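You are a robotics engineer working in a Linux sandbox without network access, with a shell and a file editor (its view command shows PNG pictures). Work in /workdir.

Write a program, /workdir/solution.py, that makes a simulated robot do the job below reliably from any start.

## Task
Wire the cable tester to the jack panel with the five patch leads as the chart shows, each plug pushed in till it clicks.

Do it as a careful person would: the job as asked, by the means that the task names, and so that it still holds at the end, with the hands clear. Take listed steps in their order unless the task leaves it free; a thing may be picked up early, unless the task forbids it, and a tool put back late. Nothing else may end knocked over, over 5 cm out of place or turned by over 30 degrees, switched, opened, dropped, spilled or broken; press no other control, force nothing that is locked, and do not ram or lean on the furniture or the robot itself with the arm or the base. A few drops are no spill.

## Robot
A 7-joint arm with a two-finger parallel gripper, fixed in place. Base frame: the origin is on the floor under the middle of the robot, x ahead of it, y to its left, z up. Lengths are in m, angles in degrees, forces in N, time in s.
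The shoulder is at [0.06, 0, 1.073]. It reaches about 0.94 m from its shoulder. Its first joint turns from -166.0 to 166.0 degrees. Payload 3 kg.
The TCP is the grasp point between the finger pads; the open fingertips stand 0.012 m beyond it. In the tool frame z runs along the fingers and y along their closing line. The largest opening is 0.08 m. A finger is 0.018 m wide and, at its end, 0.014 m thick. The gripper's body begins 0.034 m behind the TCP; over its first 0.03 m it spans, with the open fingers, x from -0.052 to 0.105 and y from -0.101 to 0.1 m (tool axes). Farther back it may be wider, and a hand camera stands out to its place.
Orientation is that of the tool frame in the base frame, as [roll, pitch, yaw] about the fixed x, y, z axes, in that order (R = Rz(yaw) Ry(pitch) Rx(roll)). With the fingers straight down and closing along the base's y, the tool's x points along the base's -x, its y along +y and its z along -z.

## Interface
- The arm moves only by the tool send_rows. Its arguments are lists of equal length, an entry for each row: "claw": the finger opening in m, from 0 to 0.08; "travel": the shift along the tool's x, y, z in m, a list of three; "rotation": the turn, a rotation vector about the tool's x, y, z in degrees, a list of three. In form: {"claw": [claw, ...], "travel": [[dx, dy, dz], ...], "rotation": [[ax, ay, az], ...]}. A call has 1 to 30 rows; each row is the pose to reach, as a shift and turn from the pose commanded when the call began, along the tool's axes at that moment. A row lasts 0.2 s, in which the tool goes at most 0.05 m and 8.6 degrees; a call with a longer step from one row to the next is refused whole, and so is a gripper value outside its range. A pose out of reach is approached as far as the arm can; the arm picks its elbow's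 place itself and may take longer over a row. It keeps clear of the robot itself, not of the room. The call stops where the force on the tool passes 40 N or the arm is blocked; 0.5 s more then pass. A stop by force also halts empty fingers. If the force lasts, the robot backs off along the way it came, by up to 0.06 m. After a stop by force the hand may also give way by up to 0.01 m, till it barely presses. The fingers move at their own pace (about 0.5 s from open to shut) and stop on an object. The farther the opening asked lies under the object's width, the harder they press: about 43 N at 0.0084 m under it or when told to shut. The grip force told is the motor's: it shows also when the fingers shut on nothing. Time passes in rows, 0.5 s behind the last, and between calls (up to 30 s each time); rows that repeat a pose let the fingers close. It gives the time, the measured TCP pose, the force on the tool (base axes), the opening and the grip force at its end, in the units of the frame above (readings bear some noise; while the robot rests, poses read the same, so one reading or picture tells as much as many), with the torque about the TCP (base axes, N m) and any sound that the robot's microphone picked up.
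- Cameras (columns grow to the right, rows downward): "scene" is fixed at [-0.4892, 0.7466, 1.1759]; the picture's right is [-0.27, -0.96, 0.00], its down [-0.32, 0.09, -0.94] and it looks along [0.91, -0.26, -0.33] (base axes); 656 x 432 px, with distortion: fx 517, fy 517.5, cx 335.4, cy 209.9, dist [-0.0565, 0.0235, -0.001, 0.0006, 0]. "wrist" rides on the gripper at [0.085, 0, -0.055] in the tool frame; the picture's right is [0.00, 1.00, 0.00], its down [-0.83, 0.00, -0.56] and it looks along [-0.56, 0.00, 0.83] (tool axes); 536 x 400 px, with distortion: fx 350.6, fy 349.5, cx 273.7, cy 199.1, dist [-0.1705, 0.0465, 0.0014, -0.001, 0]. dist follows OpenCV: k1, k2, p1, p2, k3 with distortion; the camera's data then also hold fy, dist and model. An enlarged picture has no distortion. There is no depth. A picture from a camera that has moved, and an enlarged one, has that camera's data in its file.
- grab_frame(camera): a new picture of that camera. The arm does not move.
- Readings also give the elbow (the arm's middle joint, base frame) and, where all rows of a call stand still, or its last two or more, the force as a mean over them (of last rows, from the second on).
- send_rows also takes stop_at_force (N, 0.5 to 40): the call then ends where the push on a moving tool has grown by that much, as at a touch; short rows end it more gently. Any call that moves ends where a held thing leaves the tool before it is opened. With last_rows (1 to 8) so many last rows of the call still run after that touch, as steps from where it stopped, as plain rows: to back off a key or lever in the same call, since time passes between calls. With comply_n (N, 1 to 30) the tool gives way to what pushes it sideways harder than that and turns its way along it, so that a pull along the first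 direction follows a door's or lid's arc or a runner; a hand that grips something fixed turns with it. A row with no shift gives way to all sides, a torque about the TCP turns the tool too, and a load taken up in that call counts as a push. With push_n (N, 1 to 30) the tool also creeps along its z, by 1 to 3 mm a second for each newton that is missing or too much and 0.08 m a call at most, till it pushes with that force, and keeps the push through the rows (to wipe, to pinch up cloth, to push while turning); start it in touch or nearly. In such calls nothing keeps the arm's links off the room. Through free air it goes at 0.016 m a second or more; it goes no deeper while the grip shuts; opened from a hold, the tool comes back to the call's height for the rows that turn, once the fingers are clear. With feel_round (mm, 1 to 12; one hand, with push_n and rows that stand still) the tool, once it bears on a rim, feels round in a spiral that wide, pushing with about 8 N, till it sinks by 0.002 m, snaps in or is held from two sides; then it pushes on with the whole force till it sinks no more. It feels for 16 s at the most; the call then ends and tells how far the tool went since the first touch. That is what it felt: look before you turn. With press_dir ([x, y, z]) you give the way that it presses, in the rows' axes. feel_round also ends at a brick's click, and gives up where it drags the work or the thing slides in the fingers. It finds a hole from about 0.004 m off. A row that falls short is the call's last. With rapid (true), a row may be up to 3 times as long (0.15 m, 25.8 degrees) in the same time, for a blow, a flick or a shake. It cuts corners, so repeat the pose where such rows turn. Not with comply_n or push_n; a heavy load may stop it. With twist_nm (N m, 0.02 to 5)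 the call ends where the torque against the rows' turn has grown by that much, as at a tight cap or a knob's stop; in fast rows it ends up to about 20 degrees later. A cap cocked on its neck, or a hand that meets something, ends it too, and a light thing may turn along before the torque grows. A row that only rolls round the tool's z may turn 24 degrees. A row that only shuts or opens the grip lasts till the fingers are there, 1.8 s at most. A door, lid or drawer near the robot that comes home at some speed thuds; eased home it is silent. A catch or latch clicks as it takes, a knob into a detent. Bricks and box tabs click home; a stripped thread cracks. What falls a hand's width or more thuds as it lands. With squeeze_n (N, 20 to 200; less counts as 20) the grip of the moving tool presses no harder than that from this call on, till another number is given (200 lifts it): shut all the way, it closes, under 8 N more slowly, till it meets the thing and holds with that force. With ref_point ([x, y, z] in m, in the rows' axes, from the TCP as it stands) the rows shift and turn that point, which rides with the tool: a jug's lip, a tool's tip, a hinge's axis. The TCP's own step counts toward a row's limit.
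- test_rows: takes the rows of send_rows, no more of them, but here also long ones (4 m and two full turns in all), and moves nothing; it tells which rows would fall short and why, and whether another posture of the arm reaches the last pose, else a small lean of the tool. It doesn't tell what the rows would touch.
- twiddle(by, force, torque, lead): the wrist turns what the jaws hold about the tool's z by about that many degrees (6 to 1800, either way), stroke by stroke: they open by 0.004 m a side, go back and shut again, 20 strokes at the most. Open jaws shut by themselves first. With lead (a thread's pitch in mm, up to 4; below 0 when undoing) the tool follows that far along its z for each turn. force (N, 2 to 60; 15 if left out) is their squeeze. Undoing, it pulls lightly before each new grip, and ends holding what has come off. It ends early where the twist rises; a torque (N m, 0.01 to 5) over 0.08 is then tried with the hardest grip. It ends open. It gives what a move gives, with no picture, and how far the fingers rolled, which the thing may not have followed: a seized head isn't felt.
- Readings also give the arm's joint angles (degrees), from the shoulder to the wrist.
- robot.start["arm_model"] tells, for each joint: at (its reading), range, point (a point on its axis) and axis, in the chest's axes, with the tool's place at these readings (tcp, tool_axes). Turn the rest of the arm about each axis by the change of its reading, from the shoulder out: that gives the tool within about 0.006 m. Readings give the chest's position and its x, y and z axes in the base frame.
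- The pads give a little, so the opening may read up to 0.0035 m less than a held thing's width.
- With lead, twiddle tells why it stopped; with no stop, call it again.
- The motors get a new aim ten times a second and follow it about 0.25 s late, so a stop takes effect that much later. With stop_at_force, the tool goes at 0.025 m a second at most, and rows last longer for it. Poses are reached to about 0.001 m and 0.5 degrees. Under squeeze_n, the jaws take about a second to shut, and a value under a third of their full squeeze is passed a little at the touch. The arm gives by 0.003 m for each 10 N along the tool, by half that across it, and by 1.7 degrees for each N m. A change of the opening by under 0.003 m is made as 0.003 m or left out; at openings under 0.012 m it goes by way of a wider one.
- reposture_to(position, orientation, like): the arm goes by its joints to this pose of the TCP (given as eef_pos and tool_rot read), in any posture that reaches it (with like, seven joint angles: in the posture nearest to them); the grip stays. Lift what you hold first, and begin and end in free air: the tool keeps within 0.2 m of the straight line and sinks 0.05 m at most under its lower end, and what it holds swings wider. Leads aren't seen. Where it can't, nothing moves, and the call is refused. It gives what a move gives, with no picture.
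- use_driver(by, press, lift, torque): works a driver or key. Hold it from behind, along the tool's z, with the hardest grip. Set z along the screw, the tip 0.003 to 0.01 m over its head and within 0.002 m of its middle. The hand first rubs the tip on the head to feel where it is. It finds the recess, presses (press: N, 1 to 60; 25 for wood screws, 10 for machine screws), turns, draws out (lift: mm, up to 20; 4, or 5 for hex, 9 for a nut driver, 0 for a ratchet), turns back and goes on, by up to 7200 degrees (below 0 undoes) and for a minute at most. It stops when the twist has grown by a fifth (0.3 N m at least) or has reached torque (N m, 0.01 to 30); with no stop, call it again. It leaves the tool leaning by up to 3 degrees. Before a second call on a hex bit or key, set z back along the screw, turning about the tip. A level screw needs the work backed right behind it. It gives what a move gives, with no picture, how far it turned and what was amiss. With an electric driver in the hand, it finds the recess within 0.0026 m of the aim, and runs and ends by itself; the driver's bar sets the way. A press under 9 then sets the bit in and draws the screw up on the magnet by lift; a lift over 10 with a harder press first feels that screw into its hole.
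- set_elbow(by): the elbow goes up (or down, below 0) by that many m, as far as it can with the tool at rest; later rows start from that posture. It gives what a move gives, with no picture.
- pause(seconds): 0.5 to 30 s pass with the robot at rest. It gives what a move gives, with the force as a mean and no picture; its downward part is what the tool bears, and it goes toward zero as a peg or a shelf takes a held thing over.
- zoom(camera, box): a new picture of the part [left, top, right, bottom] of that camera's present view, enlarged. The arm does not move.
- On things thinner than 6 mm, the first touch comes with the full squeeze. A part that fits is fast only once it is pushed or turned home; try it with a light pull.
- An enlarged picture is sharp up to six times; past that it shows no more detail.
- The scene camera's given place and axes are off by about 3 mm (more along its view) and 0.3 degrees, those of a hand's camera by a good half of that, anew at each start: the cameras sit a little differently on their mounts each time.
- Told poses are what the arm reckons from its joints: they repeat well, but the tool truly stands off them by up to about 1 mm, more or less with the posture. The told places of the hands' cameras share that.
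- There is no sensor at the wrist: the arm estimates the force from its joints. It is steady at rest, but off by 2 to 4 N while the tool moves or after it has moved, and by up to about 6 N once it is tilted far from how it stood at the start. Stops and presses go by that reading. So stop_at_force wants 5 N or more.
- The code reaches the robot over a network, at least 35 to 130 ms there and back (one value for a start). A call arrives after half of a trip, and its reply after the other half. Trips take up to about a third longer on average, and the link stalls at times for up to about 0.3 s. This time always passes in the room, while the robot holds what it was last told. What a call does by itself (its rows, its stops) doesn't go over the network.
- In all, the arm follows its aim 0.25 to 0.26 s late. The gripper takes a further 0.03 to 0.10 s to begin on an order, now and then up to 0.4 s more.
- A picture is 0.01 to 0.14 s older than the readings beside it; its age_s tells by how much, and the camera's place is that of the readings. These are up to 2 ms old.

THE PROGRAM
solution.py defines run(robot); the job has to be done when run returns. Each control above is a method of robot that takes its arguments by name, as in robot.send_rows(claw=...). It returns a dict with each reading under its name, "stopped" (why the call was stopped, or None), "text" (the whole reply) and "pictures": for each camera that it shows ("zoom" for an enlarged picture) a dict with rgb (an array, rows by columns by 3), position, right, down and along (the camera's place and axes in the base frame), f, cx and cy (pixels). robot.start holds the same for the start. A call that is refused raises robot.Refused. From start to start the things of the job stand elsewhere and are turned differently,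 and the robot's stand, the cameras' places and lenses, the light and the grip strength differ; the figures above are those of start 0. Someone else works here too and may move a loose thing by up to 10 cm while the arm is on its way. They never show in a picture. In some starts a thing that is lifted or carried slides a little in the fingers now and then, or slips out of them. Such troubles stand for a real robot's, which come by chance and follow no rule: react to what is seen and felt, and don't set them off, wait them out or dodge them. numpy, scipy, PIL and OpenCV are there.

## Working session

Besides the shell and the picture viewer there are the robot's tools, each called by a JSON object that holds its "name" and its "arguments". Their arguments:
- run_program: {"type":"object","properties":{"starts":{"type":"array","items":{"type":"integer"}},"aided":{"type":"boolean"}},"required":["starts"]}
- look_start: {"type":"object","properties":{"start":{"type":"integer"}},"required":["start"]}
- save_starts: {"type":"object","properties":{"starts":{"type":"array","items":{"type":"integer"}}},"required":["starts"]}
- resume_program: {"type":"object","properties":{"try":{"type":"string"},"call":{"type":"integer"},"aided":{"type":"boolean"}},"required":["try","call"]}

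Start 0 reads:
t: 0.0
eef_pos: [0.0663, 0.4551, 1.0612]
tool_rot: [180.0, 0.0, -179.9]
wrist_force: [0.0, 0.0, 0.0]
wrist_torque: [0.0, 0.0, 0.0]
width: 0.0799
grasp_force: 0.0
joint angles: [63.5, -16.6, 24.5, 136.7, 8.0, 58.8, 82.8]
elbow: [0.021, -0.0009, 1.397]
chest position: [-0.0001, -0.0001, 1.0731]
chest axes: [[1.0, 0.0, 0.0], [0.0, 1.0, 0.0], [0.0, 0.0, 1.0]]
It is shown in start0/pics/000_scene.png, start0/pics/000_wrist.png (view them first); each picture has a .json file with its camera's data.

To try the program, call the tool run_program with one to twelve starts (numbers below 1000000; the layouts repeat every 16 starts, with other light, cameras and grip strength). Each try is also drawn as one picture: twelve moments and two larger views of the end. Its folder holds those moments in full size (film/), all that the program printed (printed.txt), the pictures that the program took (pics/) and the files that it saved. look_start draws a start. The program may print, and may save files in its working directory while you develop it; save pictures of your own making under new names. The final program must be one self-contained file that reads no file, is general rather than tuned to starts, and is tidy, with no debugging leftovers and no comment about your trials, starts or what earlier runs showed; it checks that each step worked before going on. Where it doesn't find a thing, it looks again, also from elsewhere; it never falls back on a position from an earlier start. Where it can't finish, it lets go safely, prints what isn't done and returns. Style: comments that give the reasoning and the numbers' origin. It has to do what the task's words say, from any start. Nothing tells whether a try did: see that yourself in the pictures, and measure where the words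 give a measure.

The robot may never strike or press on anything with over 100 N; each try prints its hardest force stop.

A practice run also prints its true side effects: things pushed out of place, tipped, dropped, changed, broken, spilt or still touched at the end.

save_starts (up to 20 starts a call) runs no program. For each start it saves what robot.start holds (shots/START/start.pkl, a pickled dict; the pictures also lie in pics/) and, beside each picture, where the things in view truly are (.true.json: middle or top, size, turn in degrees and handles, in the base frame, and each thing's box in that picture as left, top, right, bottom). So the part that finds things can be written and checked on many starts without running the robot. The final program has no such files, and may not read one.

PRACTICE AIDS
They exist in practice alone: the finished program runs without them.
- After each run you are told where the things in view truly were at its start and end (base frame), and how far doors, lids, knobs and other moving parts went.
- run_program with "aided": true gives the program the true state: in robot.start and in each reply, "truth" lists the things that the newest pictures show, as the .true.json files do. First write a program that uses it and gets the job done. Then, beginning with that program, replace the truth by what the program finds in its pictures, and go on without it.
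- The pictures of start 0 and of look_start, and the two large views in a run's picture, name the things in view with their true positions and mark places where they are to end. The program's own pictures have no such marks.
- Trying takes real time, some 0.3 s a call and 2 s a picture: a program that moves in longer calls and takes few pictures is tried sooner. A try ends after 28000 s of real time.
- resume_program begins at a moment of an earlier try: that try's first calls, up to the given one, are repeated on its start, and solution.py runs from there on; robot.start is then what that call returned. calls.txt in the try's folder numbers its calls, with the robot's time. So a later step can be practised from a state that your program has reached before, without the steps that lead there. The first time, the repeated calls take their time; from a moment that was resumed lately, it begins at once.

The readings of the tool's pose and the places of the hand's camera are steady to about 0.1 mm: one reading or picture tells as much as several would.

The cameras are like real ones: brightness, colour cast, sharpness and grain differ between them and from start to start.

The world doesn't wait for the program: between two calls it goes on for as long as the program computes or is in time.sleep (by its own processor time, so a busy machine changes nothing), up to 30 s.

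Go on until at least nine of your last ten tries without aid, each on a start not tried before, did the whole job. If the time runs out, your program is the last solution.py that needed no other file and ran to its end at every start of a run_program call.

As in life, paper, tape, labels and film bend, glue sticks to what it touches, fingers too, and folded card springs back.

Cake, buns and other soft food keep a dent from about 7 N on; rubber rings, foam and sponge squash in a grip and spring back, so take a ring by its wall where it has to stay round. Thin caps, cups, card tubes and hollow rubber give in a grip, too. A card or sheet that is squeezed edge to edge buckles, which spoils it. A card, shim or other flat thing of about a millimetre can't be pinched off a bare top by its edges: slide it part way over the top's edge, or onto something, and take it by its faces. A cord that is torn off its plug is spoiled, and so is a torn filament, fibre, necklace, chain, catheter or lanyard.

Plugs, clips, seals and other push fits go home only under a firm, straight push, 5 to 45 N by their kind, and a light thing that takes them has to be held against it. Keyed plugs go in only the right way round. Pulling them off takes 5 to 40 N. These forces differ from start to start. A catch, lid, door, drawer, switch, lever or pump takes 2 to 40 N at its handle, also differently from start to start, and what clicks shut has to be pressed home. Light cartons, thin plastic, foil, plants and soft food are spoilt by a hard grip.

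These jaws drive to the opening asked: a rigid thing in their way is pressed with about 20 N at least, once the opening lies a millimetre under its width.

```bash
cd /workdir; ls -laR . | head -50; cat start0/pics/*.json; nproc; free -g; python3 -c "import cv2, scipy, numpy; print(cv2.__version__, scipy.__version__, numpy.__version__)"; pip list 2>/dev/null
```

```text
.:
total 16
drwxr-xr-x  4 agent agent 4096 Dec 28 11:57 .
drwxr-xr-x 22 root  root  4096 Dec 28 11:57 ..
drwxr-xr-x  2 agent agent 4096 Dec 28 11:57 pics
drwxr-xr-x  3 agent agent 4096 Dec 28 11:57 start0

./pics:
total 8
drwxr-xr-x 2 agent agent 4096 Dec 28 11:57 .
drwxr-xr-x 4 agent agent 4096 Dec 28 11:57 ..

./start0:
total 12
drwxr-xr-x 3 agent agent 4096 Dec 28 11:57 .
drwxr-xr-x 4 agent agent 4096 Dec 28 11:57 ..
drwxr-xr-x 2 agent agent 4096 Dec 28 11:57 pics

./start0/pics:
total 688
drwxr-xr-x 2 agent agent   4096 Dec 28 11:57 .
drwxr-xr-x 3 agent agent   4096 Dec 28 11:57 ..
-rw-r--r-- 1 agent agent    278 Jan  1  1970 000_scene.json
-rw-r--r-- 1 agent agent 384285 Jan  1  1970 000_scene.png
-rw-r--r-- 1 agent agent    274 Jan  1  1970 000_wrist.json
-rw-r--r-- 1 agent agent 302679 Jan  1  1970 000_wrist.png
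{"position": [-0.4892, 0.7466, 1.1759], "right": [-0.2706, -0.9627, 0.0], "down": [-0.3163, 0.0889, -0.9445], "along": [0.9092, -0.2555, -0.3286], "f": 517.0, "cx": 335.4, "cy": 209.9, "fy": 517.5, "dist": [-0.0565, 0.0235, -0.001, 0.0006, 0], "model": "radial", "age_s": 0.063}{"position": [-0.0186, 0.4551, 1.1153], "right": [-0.0017, 1.0, -0.0011], "down": [0.8262, 0.002, 0.5635], "along": [0.5635, 0.0001, -0.8262], "f": 350.6, "cx": 273.7, "cy": 199.1, "fy": 349.5, "dist": [-0.1705, 0.0465, 0.0014, -0.001, 0], "model": "radial", "age_s": 0.018}2
               total        used        free      shared  buff/cache   available
Mem:               3           0           3           0           0           3
Swap:              0           0           0
4.12.0 1.16.1 2.3.5
```

View /workdir/start0/pics/000_scene.png

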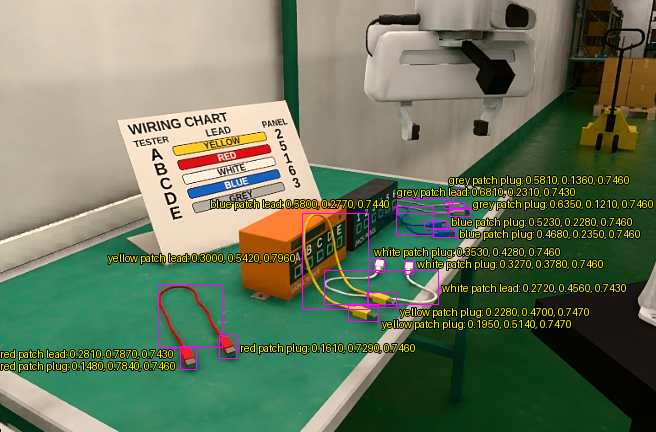

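View /workdir/start0/pics/000_wrist.png

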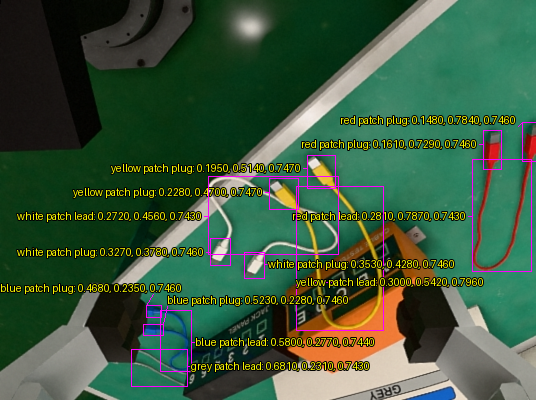

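{"name": "save_starts", "arguments": {"starts": [0,1,2,3,4,5,6,7,8,9,10,11,12,13,14,15]}}

```text
shots/0: start.pkl, pics/000_scene.true.json, pics/000_wrist.true.json
shots/1: start.pkl, pics/000_scene.true.json, pics/000_wrist.true.json
shots/2: start.pkl, pics/000_scene.true.json, pics/000_wrist.true.json
shots/3: start.pkl, pics/000_scene.true.json, pics/000_wrist.true.json
shots/4: start.pkl, pics/000_scene.true.json, pics/000_wrist.true.json
shots/5: start.pkl, pics/000_scene.true.json, pics/000_wrist.true.json
shots/6: start.pkl, pics/000_scene.true.json, pics/000_wrist.true.json
shots/7: start.pkl, pics/000_scene.true.json, pics/000_wrist.true.json
shots/8: start.pkl, pics/000_scene.true.json, pics/000_wrist.true.json
shots/9: start.pkl, pics/000_scene.true.json, pics/000_wrist.true.json
shots/10: start.pkl, pics/000_scene.true.json, pics/000_wrist.true.json
shots/11: start.pkl, pics/000_scene.true.json, pics/000_wrist.true.json
shots/12: start.pkl, pics/000_scene.true.json, pics/000_wrist.true.json
shots/13: start.pkl, pics/000_scene.true.json, pics/000_wrist.true.json
shots/14: start.pkl, pics/000_scene.true.json, pics/000_wrist.true.json
shots/15: start.pkl, pics/000_scene.true.json, pics/000_wrist.true.json
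```

{"name": "look_start", "arguments": {"start": 1}}

```text
t: 0.0
eef_pos: [0.4764, 0.2273, 1.1221]
tool_rot: [180.0, 0.0, 179.9]
wrist_force: [0.0, 0.0, 0.0]
wrist_torque: [0.0, 0.0, 0.0]
width: 0.08
grasp_force: 0.1
joint angles: [27.2, -14.6, 1.3, 127.1, 0.4, 67.5, 28.4]
elbow: [0.0588, 0.002, 1.3999]
chest position: [0.0001, -0.0001, 1.0731]
chest axes: [[1.0, 0.0, 0.0], [0.0, 1.0, 0.0], [0.0, 0.0, 1.0]]
pictures: runs/002_start1/pics/000_scene.png, runs/002_start1/pics/000_wrist.png
```

```bash
cd /workdir; ls -R shots/0; cat shots/0/pics/000_scene.true.json; echo; python3 -c "
import pickle
s=pickle.load(open('shots/0/start.pkl','rb'))
for k,v in s.items():
    if k=='pictures':
        for c,p in v.items(): print(c,{a:(b if a!='rgb' else b.shape) for a,b in p.items()})
    else: print(k,v)
"
python3 -c "
from PIL import Image
for k in range(4):
    im=Image.new('RGB',(656*2,432*2))
    for i in range(4):
        im.paste(Image.open(f'shots/{k*4+i}/pics/000_scene.png'),((i%2)*656,(i//2)*432))
    im.save(f'pics/sc{k}.png')
    im=Image.new('RGB',(536*2,400*2))
    for i in range(4):
        im.paste(Image.open(f'shots/{k*4+i}/pics/000_wrist.png'),((i%2)*536,(i//2)*400))
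    im.save(f'pics/wr{k}.png')
"
```

```text
shots/0:
pics
start.pkl

shots/0/pics:
000_scene.json
000_scene.png
000_scene.true.json
000_wrist.json
000_wrist.png
000_wrist.true.json
{"time_s": 0.0, "things": [{"name": "red patch lead", "centre": [0.281, 0.787, 0.743], "corners": [[0.17, 0.789, 0.746], [0.184, 0.735, 0.746], [0.37, 0.786, 0.742], [0.362, 0.824, 0.742]], "top_z": 0.747, "box": [158, 285, 222, 347]}, {"name": "red patch plug", "centre": [0.161, 0.729, 0.746], "size": [0.014, 0.013, 0.051], "yaw": 104.0, "tilt": 90, "foot_top_z": [0.74, 0.753], "box": [219, 335, 236, 358]}, {"name": "red patch plug", "centre": [0.148, 0.784, 0.746], "size": [0.014, 0.013, 0.051], "yaw": 104.0, "tilt": 90, "foot_top_z": [0.74, 0.753], "box": [180, 346, 196, 369]}, {"name": "yellow patch lead", "centre": [0.3, 0.542, 0.796], "corners": [[0.214, 0.528, 0.746], [0.247, 0.484, 0.747], [0.359, 0.523, 0.837], [0.294, 0.585, 0.827]], "top_z": 0.867, "box": [302, 213, 368, 309]}, {"name": "yellow patch plug", "centre": [0.228, 0.47, 0.747], "size": [0.014, 0.013, 0.051], "yaw": 127.0, "tilt": 90, "foot_top_z": [0.74, 0.753], "box": [367, 292, 396, 307]}, {"name": "yellow patch plug", "centre": [0.195, 0.514, 0.747], "size": [0.014, 0.013, 0.051], "yaw": 127.0, "tilt": 92, "foot_top_z": [0.74, 0.754], "box": [348, 305, 378, 321]}, {"name": "white patch lead", "centre": [0.272, 0.456, 0.743], "corners": [[0.302, 0.544, 0.742], [0.208, 0.386, 0.742], [0.306, 0.389, 0.746], [0.328, 0.531, 0.742]], "top_z": 0.747, "box": [324, 270, 438, 304]}, {"name": "white patch plug", "centre": [0.353, 0.428, 0.746], "size": [0.014, 0.013, 0.051], "yaw": -118.0, "tilt": 90, "foot_top_z": [0.74, 0.753], "box": [374, 258, 384, 272]}, {"name": "white patch plug", "centre": [0.327, 0.378, 0.746], "size":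 [0.014, 0.013, 0.051], "yaw": -118.0, "tilt": 90, "foot_top_z": [0.74, 0.753], "box": [404, 261, 413, 274]}, {"name": "blue patch lead", "centre": [0.58, 0.277, 0.744], "corners": [[0.48, 0.283, 0.745], [0.471, 0.259, 0.746], [0.668, 0.246, 0.742], [0.671, 0.272, 0.742]], "top_z": 0.747, "box": [396, 206, 433, 235]}, {"name": "blue patch plug", "centre": [0.523, 0.228, 0.746], "size": [0.014, 0.013, 0.051], "yaw": 172.0, "tilt": 90, "foot_top_z": [0.74, 0.753], "box": [424, 221, 447, 228]}, {"name": "blue patch plug", "centre": [0.468, 0.235, 0.746], "size": [0.014, 0.013, 0.051], "yaw": 172.0, "tilt": 90, "foot_top_z": [0.74, 0.753], "box": [433, 229, 455, 237]}, {"name": "grey patch lead", "centre": [0.681, 0.231, 0.743], "corners": [[0.738, 0.304, 0.742], [0.587, 0.158, 0.746], [0.641, 0.144, 0.746], [0.758, 0.288, 0.742]], "top_z": 0.747, "box": [397, 199, 449, 213]}, {"name": "grey patch plug", "centre": [0.635, 0.121, 0.746], "size": [0.014, 0.013, 0.051], "yaw": 165.0, "tilt": 90, "foot_top_z": [0.74, 0.753], "box": [444, 202, 464, 208]}, {"name": "grey patch plug", "centre": [0.581, 0.136, 0.746], "size": [0.014, 0.013, 0.051], "yaw": 165.0, "tilt": 90, "foot_top_z": [0.74, 0.753], "box": [449, 209, 470, 216]}]}
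stopped None
text t: 0.0
eef_pos: [0.0663, 0.4551, 1.0612]
tool_rot: [180.0, 0.0, -179.9]
wrist_force: [0.0, 0.0, 0.0]
wrist_torque: [0.0, 0.0, 0.0]
width: 0.0799
grasp_force: 0.0
joint angles: [63.5, -16.6, 24.5, 136.7, 8.0, 58.8, 82.8]
elbow: [0.021, -0.0009, 1.397]
chest position: [-0.0001, -0.0001, 1.0731]
chest axes: [[1.0, 0.0, 0.0], [0.0, 1.0, 0.0], [0.0, 0.0, 1.0]]
t 0.0
eef_pos [0.0663, 0.4551, 1.0612]
tool_rot [180.0, 0.0, -179.9]
wrist_force [0.0, 0.0, 0.0]
wrist_torque [0.0, 0.0, 0.0]
width 0.0799
grasp_force 0.0
joint angles [63.5, -16.6, 24.5, 136.7, 8.0, 58.8, 82.8]
elbow [0.021, -0.0009, 1.397]
chest position [-0.0001, -0.0001, 1.0731]
chest axes [[1.0, 0.0, 0.0], [0.0, 1.0, 0.0], [0.0, 0.0, 1.0]]
scene {'position': array([-0.4892,  0.7466,  1.1759]), 'right': array([-0.2706, -0.9627,  0.    ]), 'down': array([-0.3163,  0.0889, -0.9445]), 'along': array([ 0.9092, -0.2555, -0.3286]), 'f': 517.0, 'cx': 335.4, 'cy': 209.9, 'fy': 517.5, 'dist': array([-0.0565,  0.0235, -0.001 ,  0.0006,  0.    ]), 'model': 'radial', 'age_s': 0.063, 'rgb': (432, 656, 3)}
wrist {'position': array([-0.0186,  0.4551,  1.1153]), 'right': array([-0.0017,  1.    , -0.0011]), 'down': array([0.8262, 0.002 , 0.5635]), 'along': array([ 5.635e-01,  1.000e-04, -8.262e-01]), 'f': 350.6, 'cx': 273.7, 'cy': 199.1, 'fy': 349.5, 'dist': array([-0.1705,  0.0465,  0.0014, -0.001 ,  0.    ]), 'model': 'radial', 'age_s': 0.018, 'rgb': (400, 536, 3)}
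arm_model {'at': [63.49, -16.65, 24.48, 136.68, 7.99, 58.81, 82.83], 'range': [[-164.0, 164.0], [-99.0, 99.0], [-164.0, 164.0], [6.0, 174.0], [-164.0, 164.0], [-33.0, 179.0], [-209.0, 119.0]], 'point': [[0.06, 0.0, 0.0], [0.06, 0.0, 0.0], [0.0196, -0.081, 0.3028], [0.0211, -0.0014, 0.3243], [0.0556, 0.368, 0.1952], [0.0556, 0.368, 0.1952], [0.0665, 0.4553, 0.0881]], 'axis': [[0.0, 0.0, 1.0], [-0.8948, 0.4464, 0.0], [-0.1279, -0.2563, 0.9581], [-0.9916, 0.0511, -0.1187], [0.1057, 0.8487, -0.5182], [-0.9923, 0.1238, 0.0002], [-0.0003, -0.0003, -1.0]], 'slides': [False, False, False, False, False, False, False], 'tcp': [0.0664, 0.4552, -0.0119], 'tool_axes': [[-1.0, -0.0011, 0.0003], [-0.0011, 1.0, -0.0003], [-0.0003, -0.0003, -1.0]]}
```

View /workdir/pics/sc0.png

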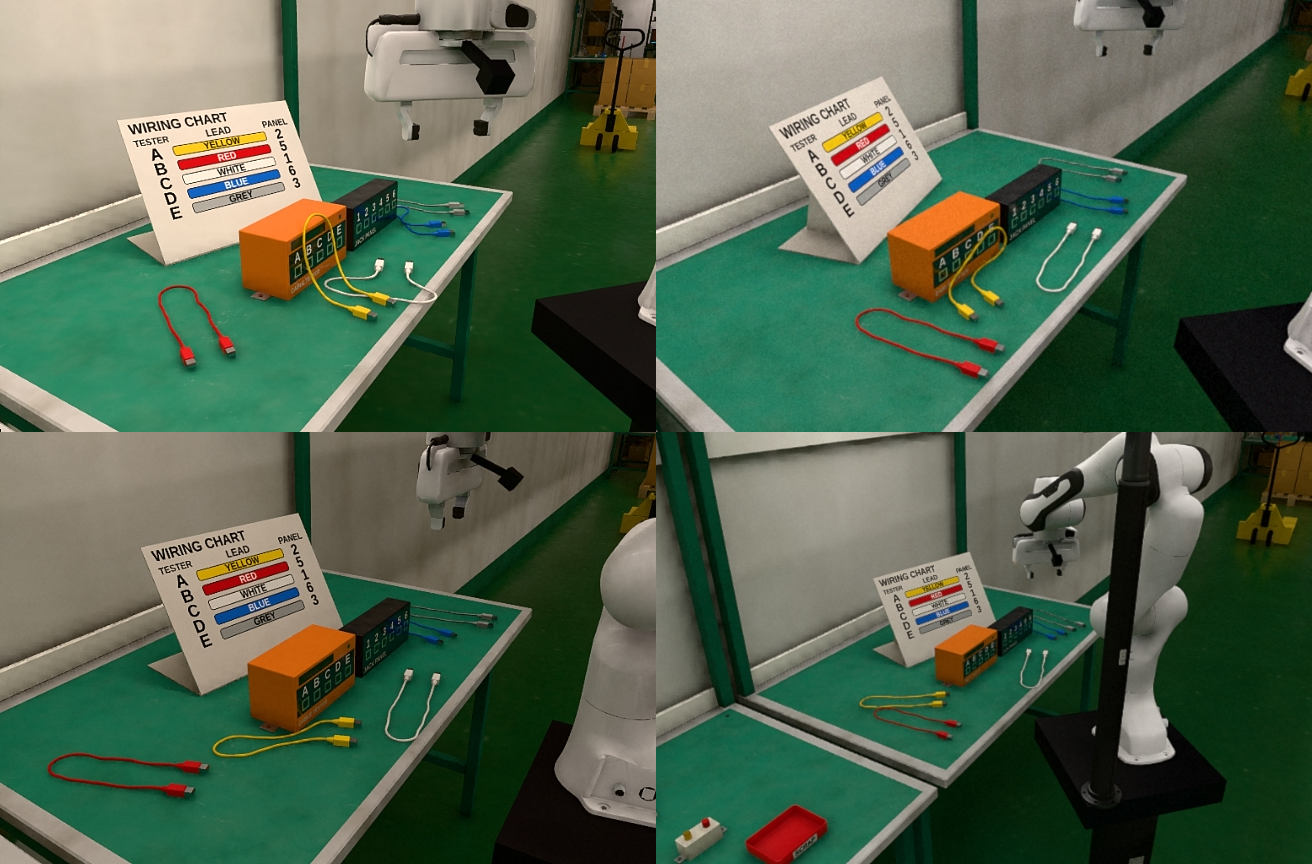

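View /workdir/pics/sc1.png

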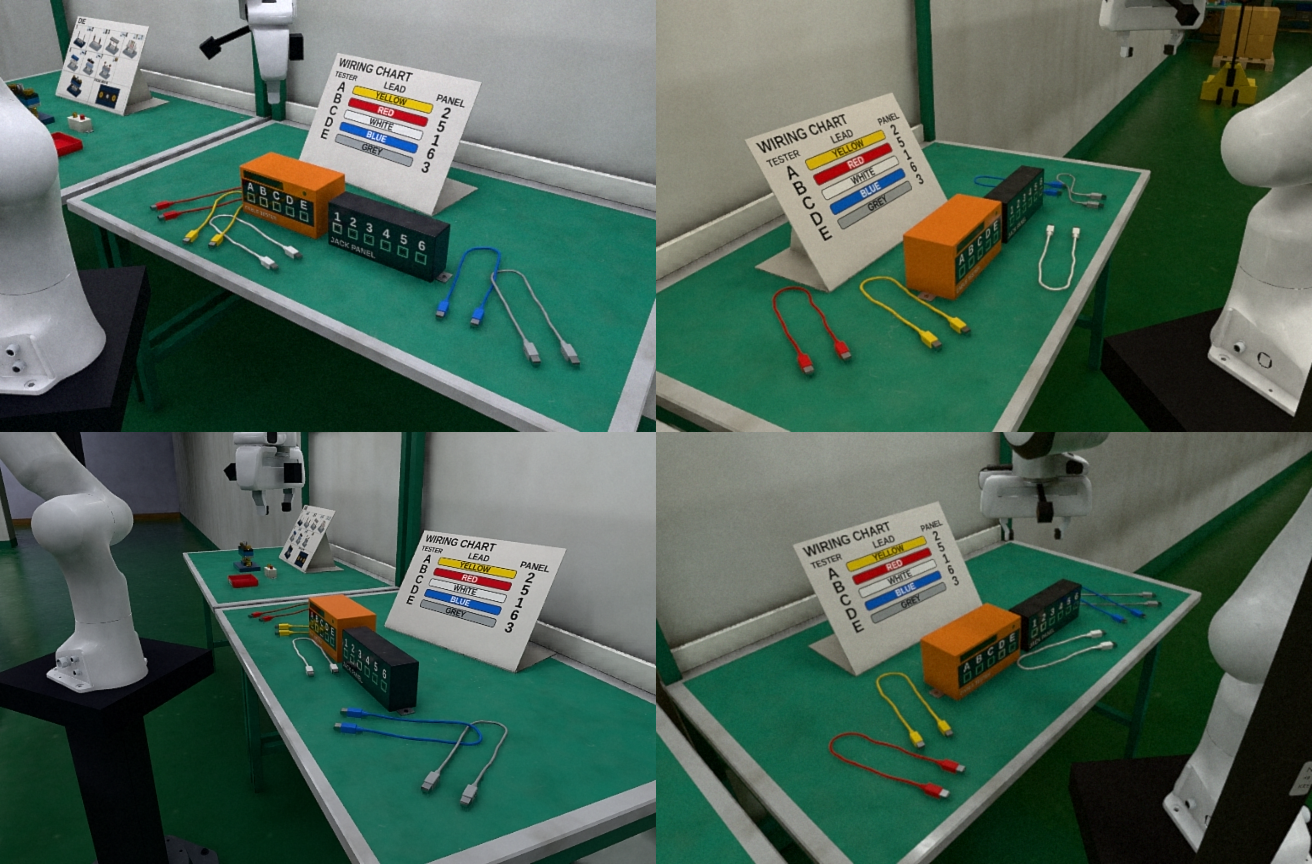

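View /workdir/pics/sc2.png

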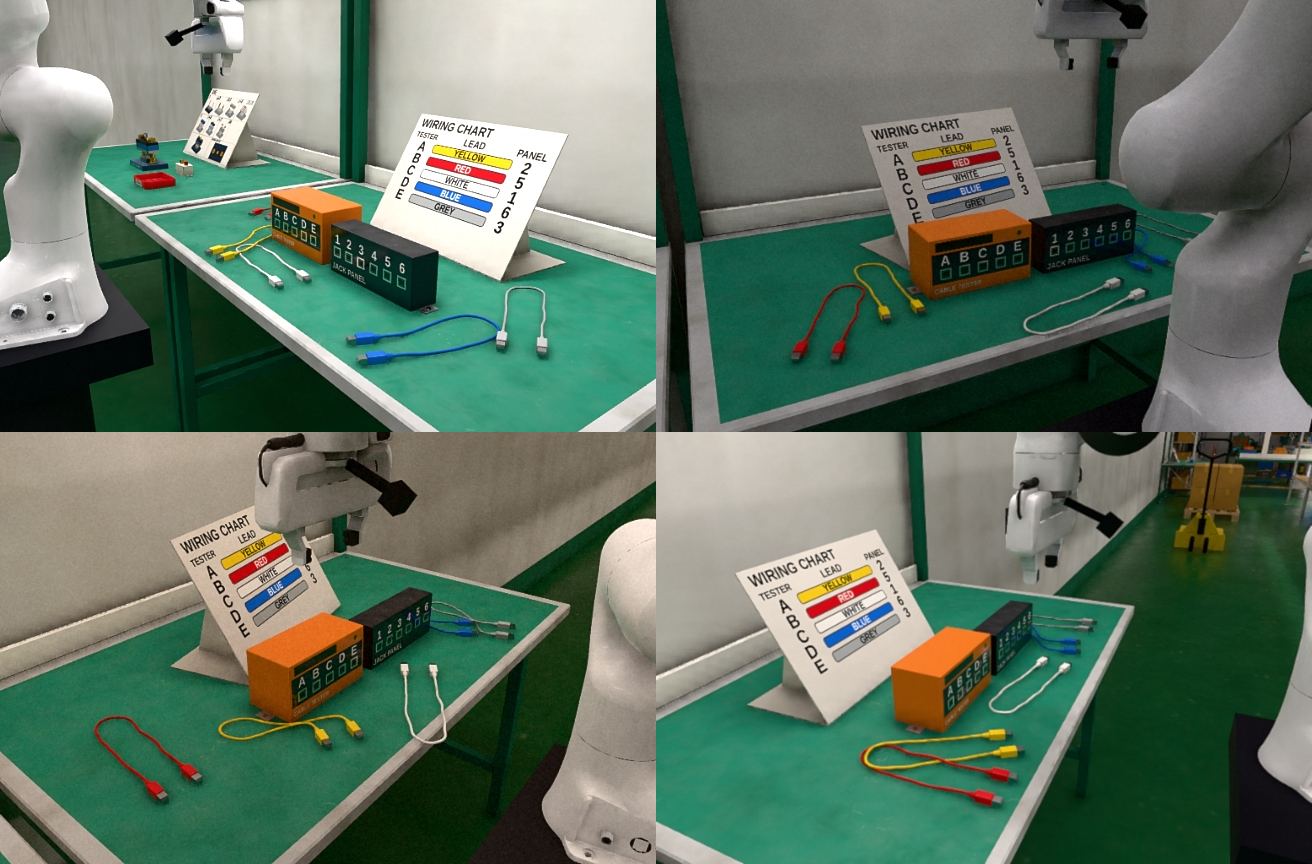

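View /workdir/pics/sc3.png

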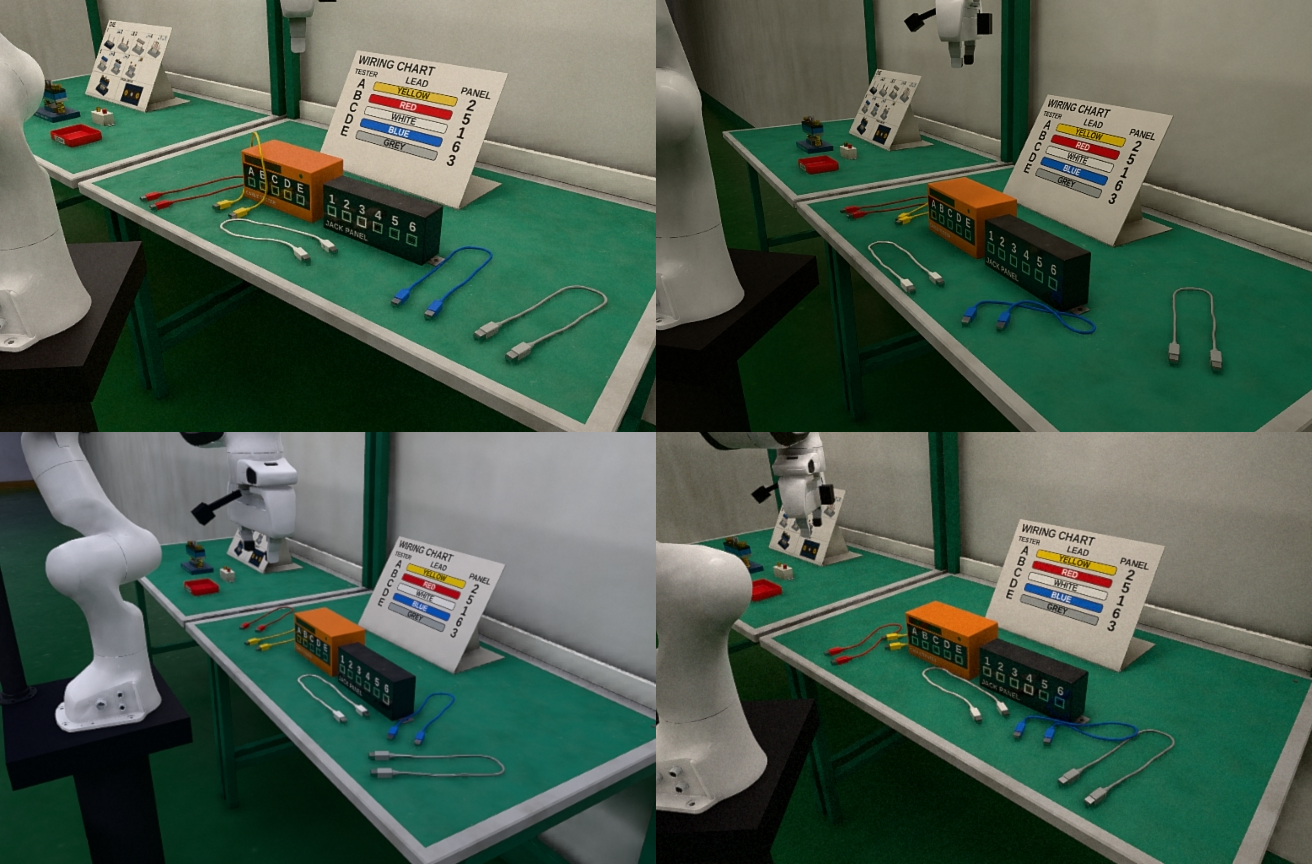

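```bash
cd /workdir; python3 -c "
import json,pickle,numpy as np
for s in range(16):
    st=pickle.load(open(f'shots/{s}/start.pkl','rb'))
    print('START',s,st['eef_pos'],st['tool_rot'],st['chest position'],st['joint angles'], 'scene',st['scene']['position'], 'wrist f',st['wrist']['f'],st['wrist']['rgb'].shape,st['scene']['rgb'].shape, st['scene']['f'])
    seen=set()
    for c in ['scene','wrist']:
        t=json.load(open(f'shots/{s}/pics/000_{c}.true.json'))
        for th in t['things']:
            k=(th['name'],tuple(th['centre']))
            if k in seen or 'lead' in th['name']: continue
            seen.add(k)
            print('   ',th['name'][:6],th['centre'],th.get('yaw'),th.get('tilt'),'r=%.2f'%np.hypot(th['centre'][0]-0.06,th['centre'][1]), end=';')
    print()
"
```

```text
Traceback (most recent call last):
  File "<string>", line 5, in <module>
    print('START',s,st['eef_pos'],st['tool_rot'],st['chest position'],st['joint angles'], 'scene',st['scene']['position'], 'wrist f',st['wrist']['f'],st['wrist']['rgb'].shape,st['scene']['rgb'].shape, st['scene']['f'])
                                                                                                  ~~^^^^^^^^^
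KeyError: 'scene'
```

View /workdir/pics/wr0.png

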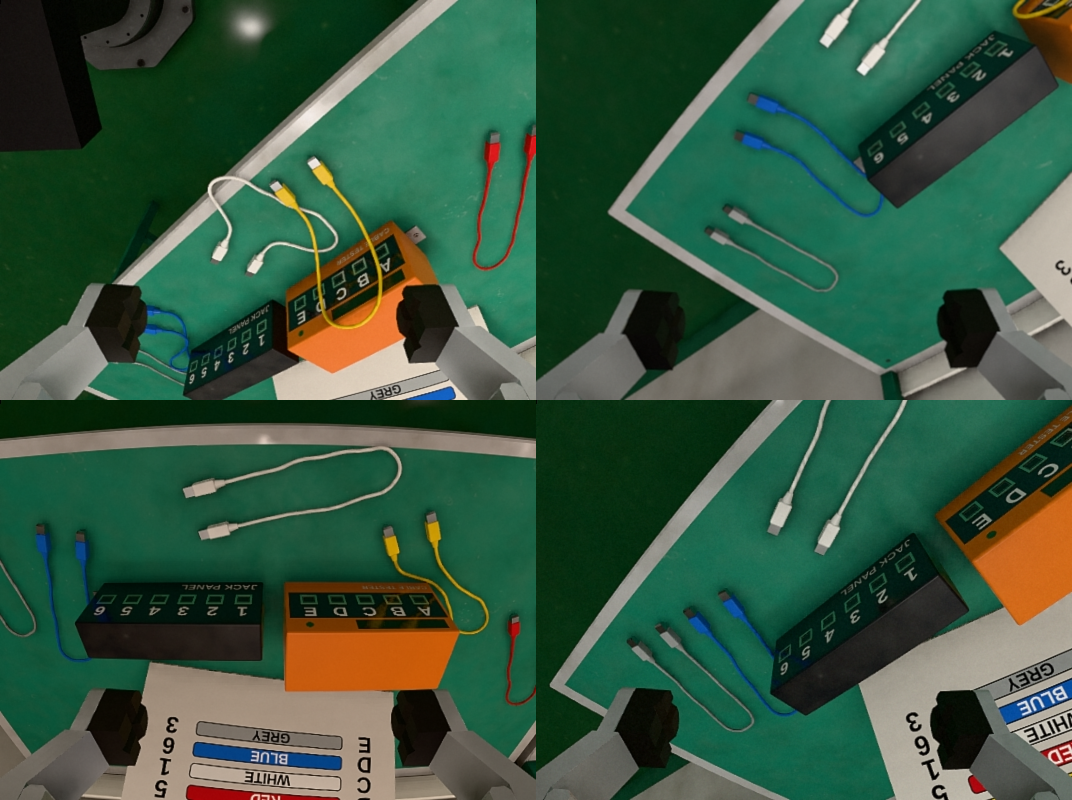

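View /workdir/pics/wr2.png

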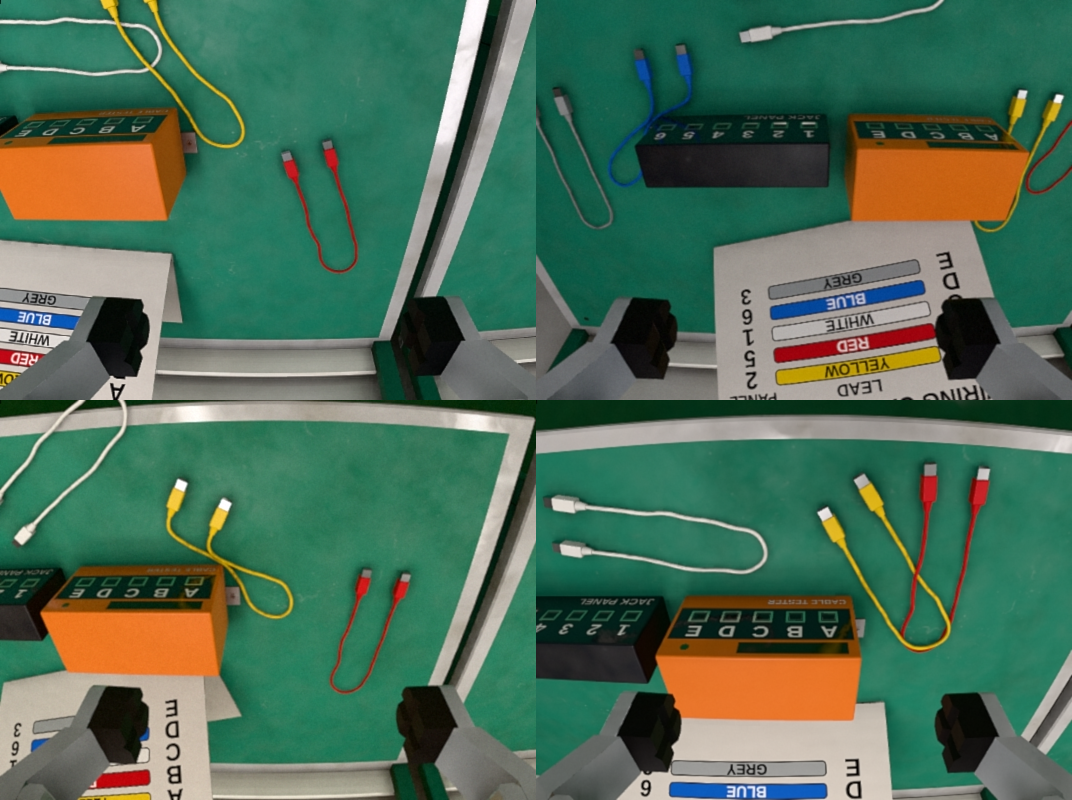

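```bash
cd /workdir; python3 -c "
import json,pickle,numpy as np
for s in range(16):
    st=pickle.load(open(f'shots/{s}/start.pkl','rb'))
    P=st['pictures']
    print('START',s,st['eef_pos'],st['tool_rot'],st['chest position'],st['joint angles'], 'scene',P['scene']['position'], 'wrist f',P['wrist']['f'],P['wrist']['rgb'].shape,P['scene']['rgb'].shape, P['scene']['f'])
    seen=set()
    for c in ['scene','wrist']:
        t=json.load(open(f'shots/{s}/pics/000_{c}.true.json'))
        for th in t['things']:
            k=(th['name'],tuple(th['centre']))
            if k in seen or 'lead' in th['name']: continue
            seen.add(k)
            print(' ',th['name'][:3],th['centre'],th.get('yaw'),th.get('tilt'),'r=%.2f'%np.hypot(th['centre'][0]-0.06,th['centre'][1]), end=';')
    print()
"
```

```text
START 0 [0.0663, 0.4551, 1.0612] [180.0, 0.0, -179.9] [-0.0001, -0.0001, 1.0731] [63.5, -16.6, 24.5, 136.7, 8.0, 58.8, 82.8] scene [-0.4892  0.7466  1.1759] wrist f 350.6 (400, 536, 3) (432, 656, 3) 517.0
  red [0.161, 0.729, 0.746] 104.0 90 r=0.74;  red [0.148, 0.784, 0.746] 104.0 90 r=0.79;  yel [0.228, 0.47, 0.747] 127.0 90 r=0.50;  yel [0.195, 0.514, 0.747] 127.0 92 r=0.53;  whi [0.353, 0.428, 0.746] -118.0 90 r=0.52;  whi [0.327, 0.378, 0.746] -118.0 90 r=0.46;  blu [0.523, 0.228, 0.746] 172.0 90 r=0.52;  blu [0.468, 0.235, 0.746] 172.0 90 r=0.47;  gre [0.635, 0.121, 0.746] 165.0 90 r=0.59;  gre [0.581, 0.136, 0.746] 165.0 90 r=0.54;
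START 1 [0.4764, 0.2273, 1.1221] [180.0, 0.0, 179.9] [0.0001, -0.0001, 1.0731] [27.2, -14.6, 1.3, 127.1, 0.4, 67.5, 28.4] scene [-0.415   0.6328  1.2766] wrist f 350.6 (400, 536, 3) (432, 656, 3) 492.7
  red [0.15, 0.541, 0.746] 145.0 90 r=0.55;  red [0.104, 0.573, 0.746] 145.0 90 r=0.57;  yel [0.263, 0.517, 0.746] 122.0 90 r=0.56;  yel [0.233, 0.564, 0.746] 122.0 90 r=0.59;  whi [0.476, 0.304, 0.746] -126.0 90 r=0.52;  whi [0.443, 0.259, 0.746] -126.0 90 r=0.46;  blu [0.587, 0.151, 0.746] 156.0 90 r=0.55;  blu [0.536, 0.174, 0.746] 156.0 90 r=0.51;  gre [0.755, 0.081, 0.746] 140.0 90 r=0.70;  gre [0.712, 0.117, 0.746] 140.0 90 r=0.66;
START 2 [0.3698, -0.0742, 1.091] [179.9, 0.0, -179.8] [0.0, 0.0, 1.073] [-2.3, -44.0, -9.8, 154.4, -7.2, 69.4, -7.0] scene [0.0593 0.7984 1.2851] wrist f 350.6 (400, 536, 3) (432, 656, 3) 559.6
  red [0.608, 0.311, 0.746] 112.0 90 r=0.63;  red [0.587, 0.363, 0.746] 112.0 90 r=0.64;  yel [0.469, 0.076, 0.746] 112.0 90 r=0.42;  yel [0.448, 0.128, 0.746] 112.0 90 r=0.41;  whi [0.452, -0.143, 0.746] -167.0 90 r=0.42;  whi [0.398, -0.156, 0.746] -167.0 90 r=0.37;  blu [0.461, -0.383, 0.746] 77.0 90 r=0.55;  blu [0.474, -0.329, 0.746] 77.0 90 r=0.53;  gre [0.411, -0.537, 0.746] 97.0 90 r=0.64;  gre [0.405, -0.481, 0.746] 97.0 90 r=0.59;
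START 3 [0.4768, 0.0896, 1.044] [180.0, 0.0, 179.9] [0.0001, 0.0, 1.0731] [11.9, -19.2, 0.2, 143.4, 0.1, 55.8, 12.1] scene [-1.0441  0.6488  1.568 ] wrist f 350.6 (400, 536, 3) (432, 656, 3) 559.6
  red [0.186, 0.438, 0.746] 144.0 90 r=0.46;  red [0.141, 0.47, 0.746] 139.0 90 r=0.48;  yel [0.344, 0.442, 0.746] 172.0 90 r=0.53;  yel [0.294, 0.459, 0.746] 171.0 90 r=0.52;  whi [0.547, 0.111, 0.746] -115.0 90 r=0.50;  whi [0.523, 0.061, 0.746] -115.0 90 r=0.47;  blu [0.67, -0.052, 0.746] 119.0 90 r=0.61;  blu [0.643, -0.003, 0.746] 119.0 90 r=0.58;  gre [0.722, -0.147, 0.746] 118.0 90 r=0.68;  gre [0.696, -0.097, 0.746] 118.0 90 r=0.64;  wir [0.733, 0.387, 0.873] -59.0 0 r=0.78;
START 4 [0.4129, 0.2094, 1.0676] [180.0, 0.0, 180.0] [0.0001, -0.0, 1.073] [30.6, -23.7, 0.1, 143.8, 0.0, 59.9, 30.6] scene [ 0.3805 -0.6961  1.3089] wrist f 350.6 (400, 536, 3) (432, 656, 3) 559.6
  red [0.188, 0.401, 0.746] 114.0 90 r=0.42;  red [0.166, 0.452, 0.746] 114.0 90 r=0.46;  yel [0.292, 0.279, 0.747] 155.0 90 r=0.36;  yel [0.241, 0.303, 0.746] 155.0 90 r=0.35;  whi [0.436, 0.212, 0.746] -147.0 90 r=0.43;  whi [0.389, 0.182, 0.746] -147.0 90 r=0.38;  blu [0.712, -0.028, 0.746] 145.0 90 r=0.65;  blu [0.663, 0.0, 0.746] 147.0 90 r=0.60;  gre [0.813, -0.132, 0.746] 174.0 90 r=0.76;  gre [0.758, -0.12, 0.746] 173.0 90 r=0.71;
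START 5 [0.4278, 0.0004, 1.1387] [-180.0, 0.0, -180.0] [0.0002, -0.0, 1.0729] [0.4, -34.6, -0.2, 141.7, -0.1, 72.9, 0.2] scene [-0.4151  0.6199  1.2746] wrist f 350.6 (400, 536, 3) (432, 656, 3) 535.6
  red [0.267, 0.606, 0.746] 103.0 90 r=0.64;  red [0.254, 0.661, 0.746] 103.0 90 r=0.69;  yel [0.266, 0.423, 0.746] 110.0 90 r=0.47;  yel [0.247, 0.475, 0.746] 110.0 90 r=0.51;  whi [0.524, 0.133, 0.746] -122.0 90 r=0.48;  whi [0.495, 0.085, 0.746] -122.0 90 r=0.44;  blu [0.76, -0.004, 0.746] 140.0 90 r=0.70;  blu [0.717, 0.032, 0.746] 139.0 90 r=0.66;  gre [0.656, -0.062, 0.746] 141.0 90 r=0.60;  gre [0.613, -0.026, 0.746] 141.0 90 r=0.55;
START 6 [0.3995, 0.1563, 1.0994] [180.0, -0.1, -180.0] [0.0002, -0.0002, 1.0731] [22.4, -32.3, 2.0, 145.8, 1.2, 66.5, 23.7] scene [ 0.8769 -0.6651  1.1654] wrist f 350.6 (400, 536, 3) (432, 656, 3) 463.1
  red [0.163, 0.484, 0.746] 158.0 90 r=0.49;  red [0.111, 0.505, 0.746] 158.0 90 r=0.51;  yel [0.275, 0.39, 0.746] 120.0 90 r=0.45;  yel [0.247, 0.439, 0.746] 120.0 90 r=0.48;  whi [0.5, 0.216, 0.746] -145.0 90 r=0.49;  whi [0.454, 0.184, 0.746] -145.0 90 r=0.43;  blu [0.622, -0.01, 0.746] 101.0 90 r=0.56;  blu [0.612, 0.045, 0.746] 100.0 90 r=0.55;  gre [0.842, -0.111, 0.746] 170.0 90 r=0.79;  gre [0.787, -0.101, 0.747] 170.0 89 r=0.73;
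START 7 [0.4581, 0.2472, 1.0439] [180.0, 0.0, 180.0] [-0.0001, -0.0001, 1.073] [31.6, -11.7, 0.1, 136.0, 0.1, 55.7, 31.7] scene [-0.3724  0.3902  1.3237] wrist f 350.6 (400, 536, 3) (432, 656, 3) 459.2
  red [0.166, 0.42, 0.746] 152.0 90 r=0.43;  red [0.117, 0.446, 0.746] 152.0 90 r=0.45;  yel [0.261, 0.431, 0.746] 117.0 90 r=0.48;  yel [0.236, 0.481, 0.746] 117.0 90 r=0.51;  whi [0.569, 0.062, 0.746] -170.0 90 r=0.51;  whi [0.514, 0.052, 0.746] -170.0 90 r=0.46;  blu [0.662, -0.076, 0.747] 123.0 88 r=0.61;  blu [0.639, -0.017, 0.747] 122.0 89 r=0.58;  gre [0.769, -0.143, 0.746] 170.0 90 r=0.72;  gre [0.713, -0.137, 0.746] 173.0 90 r=0.67;  wir [0.662, 0.546, 0.873] -44.0 0 r=0.81;
START 8 [0.4705, 0.2679, 1.113] [-180.0, 0.0, -180.0] [0.0, 0.0001, 1.0729] [32.6, -11.6, 0.5, 125.4, 0.1, 66.2, 33.0] scene [-0.0585 -0.9206  1.1466] wrist f 350.6 (400, 536, 3) (432, 656, 3) 559.6
  red [0.615, 0.291, 0.746] 108.0 90 r=0.63;  red [0.598, 0.344, 0.746] 108.0 90 r=0.64;  yel [0.391, 0.081, 0.747] 103.0 90 r=0.34;  yel [0.388, 0.129, 0.746] 102.0 90 r=0.35;  whi [0.462, -0.097, 0.746] 174.0 90 r=0.41;  whi [0.406, -0.091, 0.746] 174.0 90 r=0.36;  blu [0.386, -0.401, 0.746] 68.0 90 r=0.52;  blu [0.407, -0.349, 0.746] 68.0 90 r=0.49;  gre [0.6, -0.515, 0.746] 124.0 90 r=0.75;  gre [0.568, -0.469, 0.746] 124.0 90 r=0.69;
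START 9 [0.4489, -0.1119, 1.1376] [180.0, 0.0, -180.0] [-0.0, -0.0001, 1.0731] [-13.7, -27.6, -2.0, 136.5, -1.0, 71.1, -15.1] scene [-0.2847  0.4683  1.183 ] wrist f 350.6 (400, 536, 3) (432, 656, 3) 559.6
  red [0.436, 0.326, 0.746] 64.0 90 r=0.50;  red [0.463, 0.374, 0.746] 64.0 90 r=0.55;  yel [0.509, 0.175, 0.746] 89.0 90 r=0.48;  yel [0.512, 0.232, 0.746] 84.0 90 r=0.51;  whi [0.425, -0.17, 0.746] -172.0 90 r=0.40;  whi [0.37, -0.178, 0.746] -172.0 90 r=0.36;  blu [0.462, -0.324, 0.746] 93.0 90 r=0.52;  blu [0.458, -0.268, 0.746] 93.0 90 r=0.48;  gre [0.506, -0.513, 0.746] 93.0 90 r=0.68;  gre [0.503, -0.457, 0.746] 93.0 90 r=0.64;
START 10 [0.3924, 0.1612, 1.094] [-180.0, 0.0, -180.0] [-0.0003, 0.0, 1.0728] [23.6, -33.0, 2.0, 147.2, 1.2, 65.8, 24.8] scene [-0.0101  0.6537  1.2857] wrist f 350.6 (400, 536, 3) (432, 656, 3) 559.6
  red [0.557, 0.284, 0.746] 84.0 90 r=0.57;  red [0.563, 0.34, 0.746] 84.0 90 r=0.61;  yel [0.435, 0.046, 0.746] 63.0 90 r=0.38;  yel [0.461, 0.096, 0.746] 63.0 90 r=0.41;  whi [0.476, -0.174, 0.746] -145.0 90 r=0.45;  whi [0.431, -0.206, 0.746] -145.0 90 r=0.42;  blu [0.485, -0.447, 0.746] 120.0 90 r=0.62;  blu [0.457, -0.399, 0.746] 120.0 90 r=0.56;  gre [0.407, -0.491, 0.746] 110.0 90 r=0.60;  gre [0.388, -0.438, 0.746] 109.0 90 r=0.55;
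START 11 [0.4813, 0.0933, 1.0395] [180.0, 0.0, 179.9] [0.0001, 0.0, 1.0729] [12.1, -17.9, 0.4, 142.9, 0.2, 55.0, 12.4] scene [0.2731 0.7489 1.2149] wrist f 350.6 (400, 536, 3) (432, 656, 3) 484.2
  red [0.493, 0.214, 0.747] 95.0 88 r=0.48;  red [0.495, 0.269, 0.746] 92.0 90 r=0.51;  yel [0.539, 0.118, 0.746] 119.0 90 r=0.49;  yel [0.504, 0.155, 0.746] 124.0 90 r=0.47;  whi [0.56, -0.186, 0.746] 169.0 90 r=0.53;  whi [0.505, -0.175, 0.746] 169.0 90 r=0.48;  blu [0.532, -0.322, 0.746] 104.0 90 r=0.57;  blu [0.518, -0.267, 0.746] 104.0 90 r=0.53;  gre [0.525, -0.473, 0.746] 94.0 90 r=0.66;  gre [0.522, -0.418, 0.746] 94.0 90 r=0.62;
START 12 [0.4645, 0.0531, 1.1301] [180.0, 0.0, -180.0] [-0.0001, -0.0001, 1.073] [5.9, -26.8, 1.4, 137.0, 0.7, 69.8, 6.9] scene [ 0.4518 -0.7057  1.2406] wrist f 350.6 (400, 536, 3) (432, 656, 3) 543.1
  red [0.171, 0.367, 0.746] 124.0 90 r=0.38;  red [0.14, 0.413, 0.746] 123.0 90 r=0.42;  yel [0.341, 0.312, 0.747] 133.0 90 r=0.42;  yel [0.303, 0.353, 0.748] 133.0 95 r=0.43;  whi [0.512, 0.156, 0.746] -154.0 90 r=0.48;  whi [0.462, 0.131, 0.746] -154.0 90 r=0.42;  blu [0.657, -0.051, 0.746] 141.0 90 r=0.60;  blu [0.614, -0.015, 0.746] 141.0 90 r=0.55;  gre [0.748, -0.158, 0.746] 120.0 90 r=0.71;  gre [0.721, -0.109, 0.746] 120.0 90 r=0.67;
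START 13 [0.4555, 0.309, 1.1226] [-179.9, 0.0, -179.9] [-0.0001, -0.0, 1.073] [37.9, -9.8, 0.1, 122.0, -0.1, 67.8, 38.0] scene [ 0.7047 -0.7029  1.1896] wrist f 350.6 (400, 536, 3) (432, 656, 3) 537.1
  red [0.148, 0.453, 0.746] 136.0 90 r=0.46;  red [0.115, 0.485, 0.746] 133.0 90 r=0.49;  yel [0.274, 0.435, 0.746] 156.0 90 r=0.48;  yel [0.264, 0.456, 0.746] 169.0 90 r=0.50;  whi [0.435, 0.154, 0.746] -138.0 90 r=0.41;  whi [0.394, 0.117, 0.746] -138.0 90 r=0.35;  blu [0.582, 0.034, 0.746] 175.0 90 r=0.52;  blu [0.526, 0.038, 0.746] 175.0 90 r=0.47;  gre [0.889, -0.019, 0.746] 172.0 90 r=0.83;  gre [0.834, -0.011, 0.746] 172.0 90 r=0.77;
START 14 [0.2553, -0.3421, 1.1397] [-180.0, 0.0, -180.0] [0.0, -0.0002, 1.0731] [-58.4, -29.7, -1.5, 137.9, -0.8, 71.8, -59.5] scene [-0.1089 -1.2047  1.3477] wrist f 350.6 (400, 536, 3) (432, 656, 3) 559.6
  red [0.51, 0.283, 0.746] 125.0 90 r=0.53;  red [0.478, 0.329, 0.746] 125.0 90 r=0.53;  yel [0.459, 0.142, 0.746] 102.0 90 r=0.42;  yel [0.447, 0.197, 0.746] 102.0 90 r=0.43;  whi [0.495, -0.301, 0.746] 178.0 90 r=0.53;  whi [0.439, -0.299, 0.746] 178.0 90 r=0.48;  blu [0.534, -0.455, 0.746] 128.0 90 r=0.66;  blu [0.499, -0.411, 0.746] 128.0 90 r=0.60;  gre [0.403, -0.516, 0.746] 60.0 90 r=0.62;  gre [0.431, -0.468, 0.746] 60.0 90 r=0.60;
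START 15 [0.165, 0.3897, 1.0624] [-180.0, 0.0, -180.0] [0.0, 0.0001, 1.0728] [73.3, -24.6, 1.5, 145.3, 0.7, 59.2, 74.3] scene [ 0.4608 -0.643   1.2854] wrist f 350.6 (400, 536, 3) (432, 656, 3) 475.0
  red [0.189, 0.37, 0.746] 119.0 90 r=0.39;  red [0.162, 0.419, 0.746] 119.0 90 r=0.43;  yel [0.308, 0.436, 0.746] 104.0 90 r=0.50;  yel [0.295, 0.49, 0.746] 104.0 90 r=0.54;  whi [0.548, 0.14, 0.746] -165.0 90 r=0.51;  whi [0.494, 0.125, 0.746] -165.0 90 r=0.45;  blu [0.625, 0.047, 0.746] 156.0 90 r=0.57;  blu [0.573, 0.07, 0.746] 156.0 90 r=0.52;  gre [0.67, -0.108, 0.746] 124.0 90 r=0.62;  gre [0.639, -0.062, 0.746] 124.0 90 r=0.58;
```

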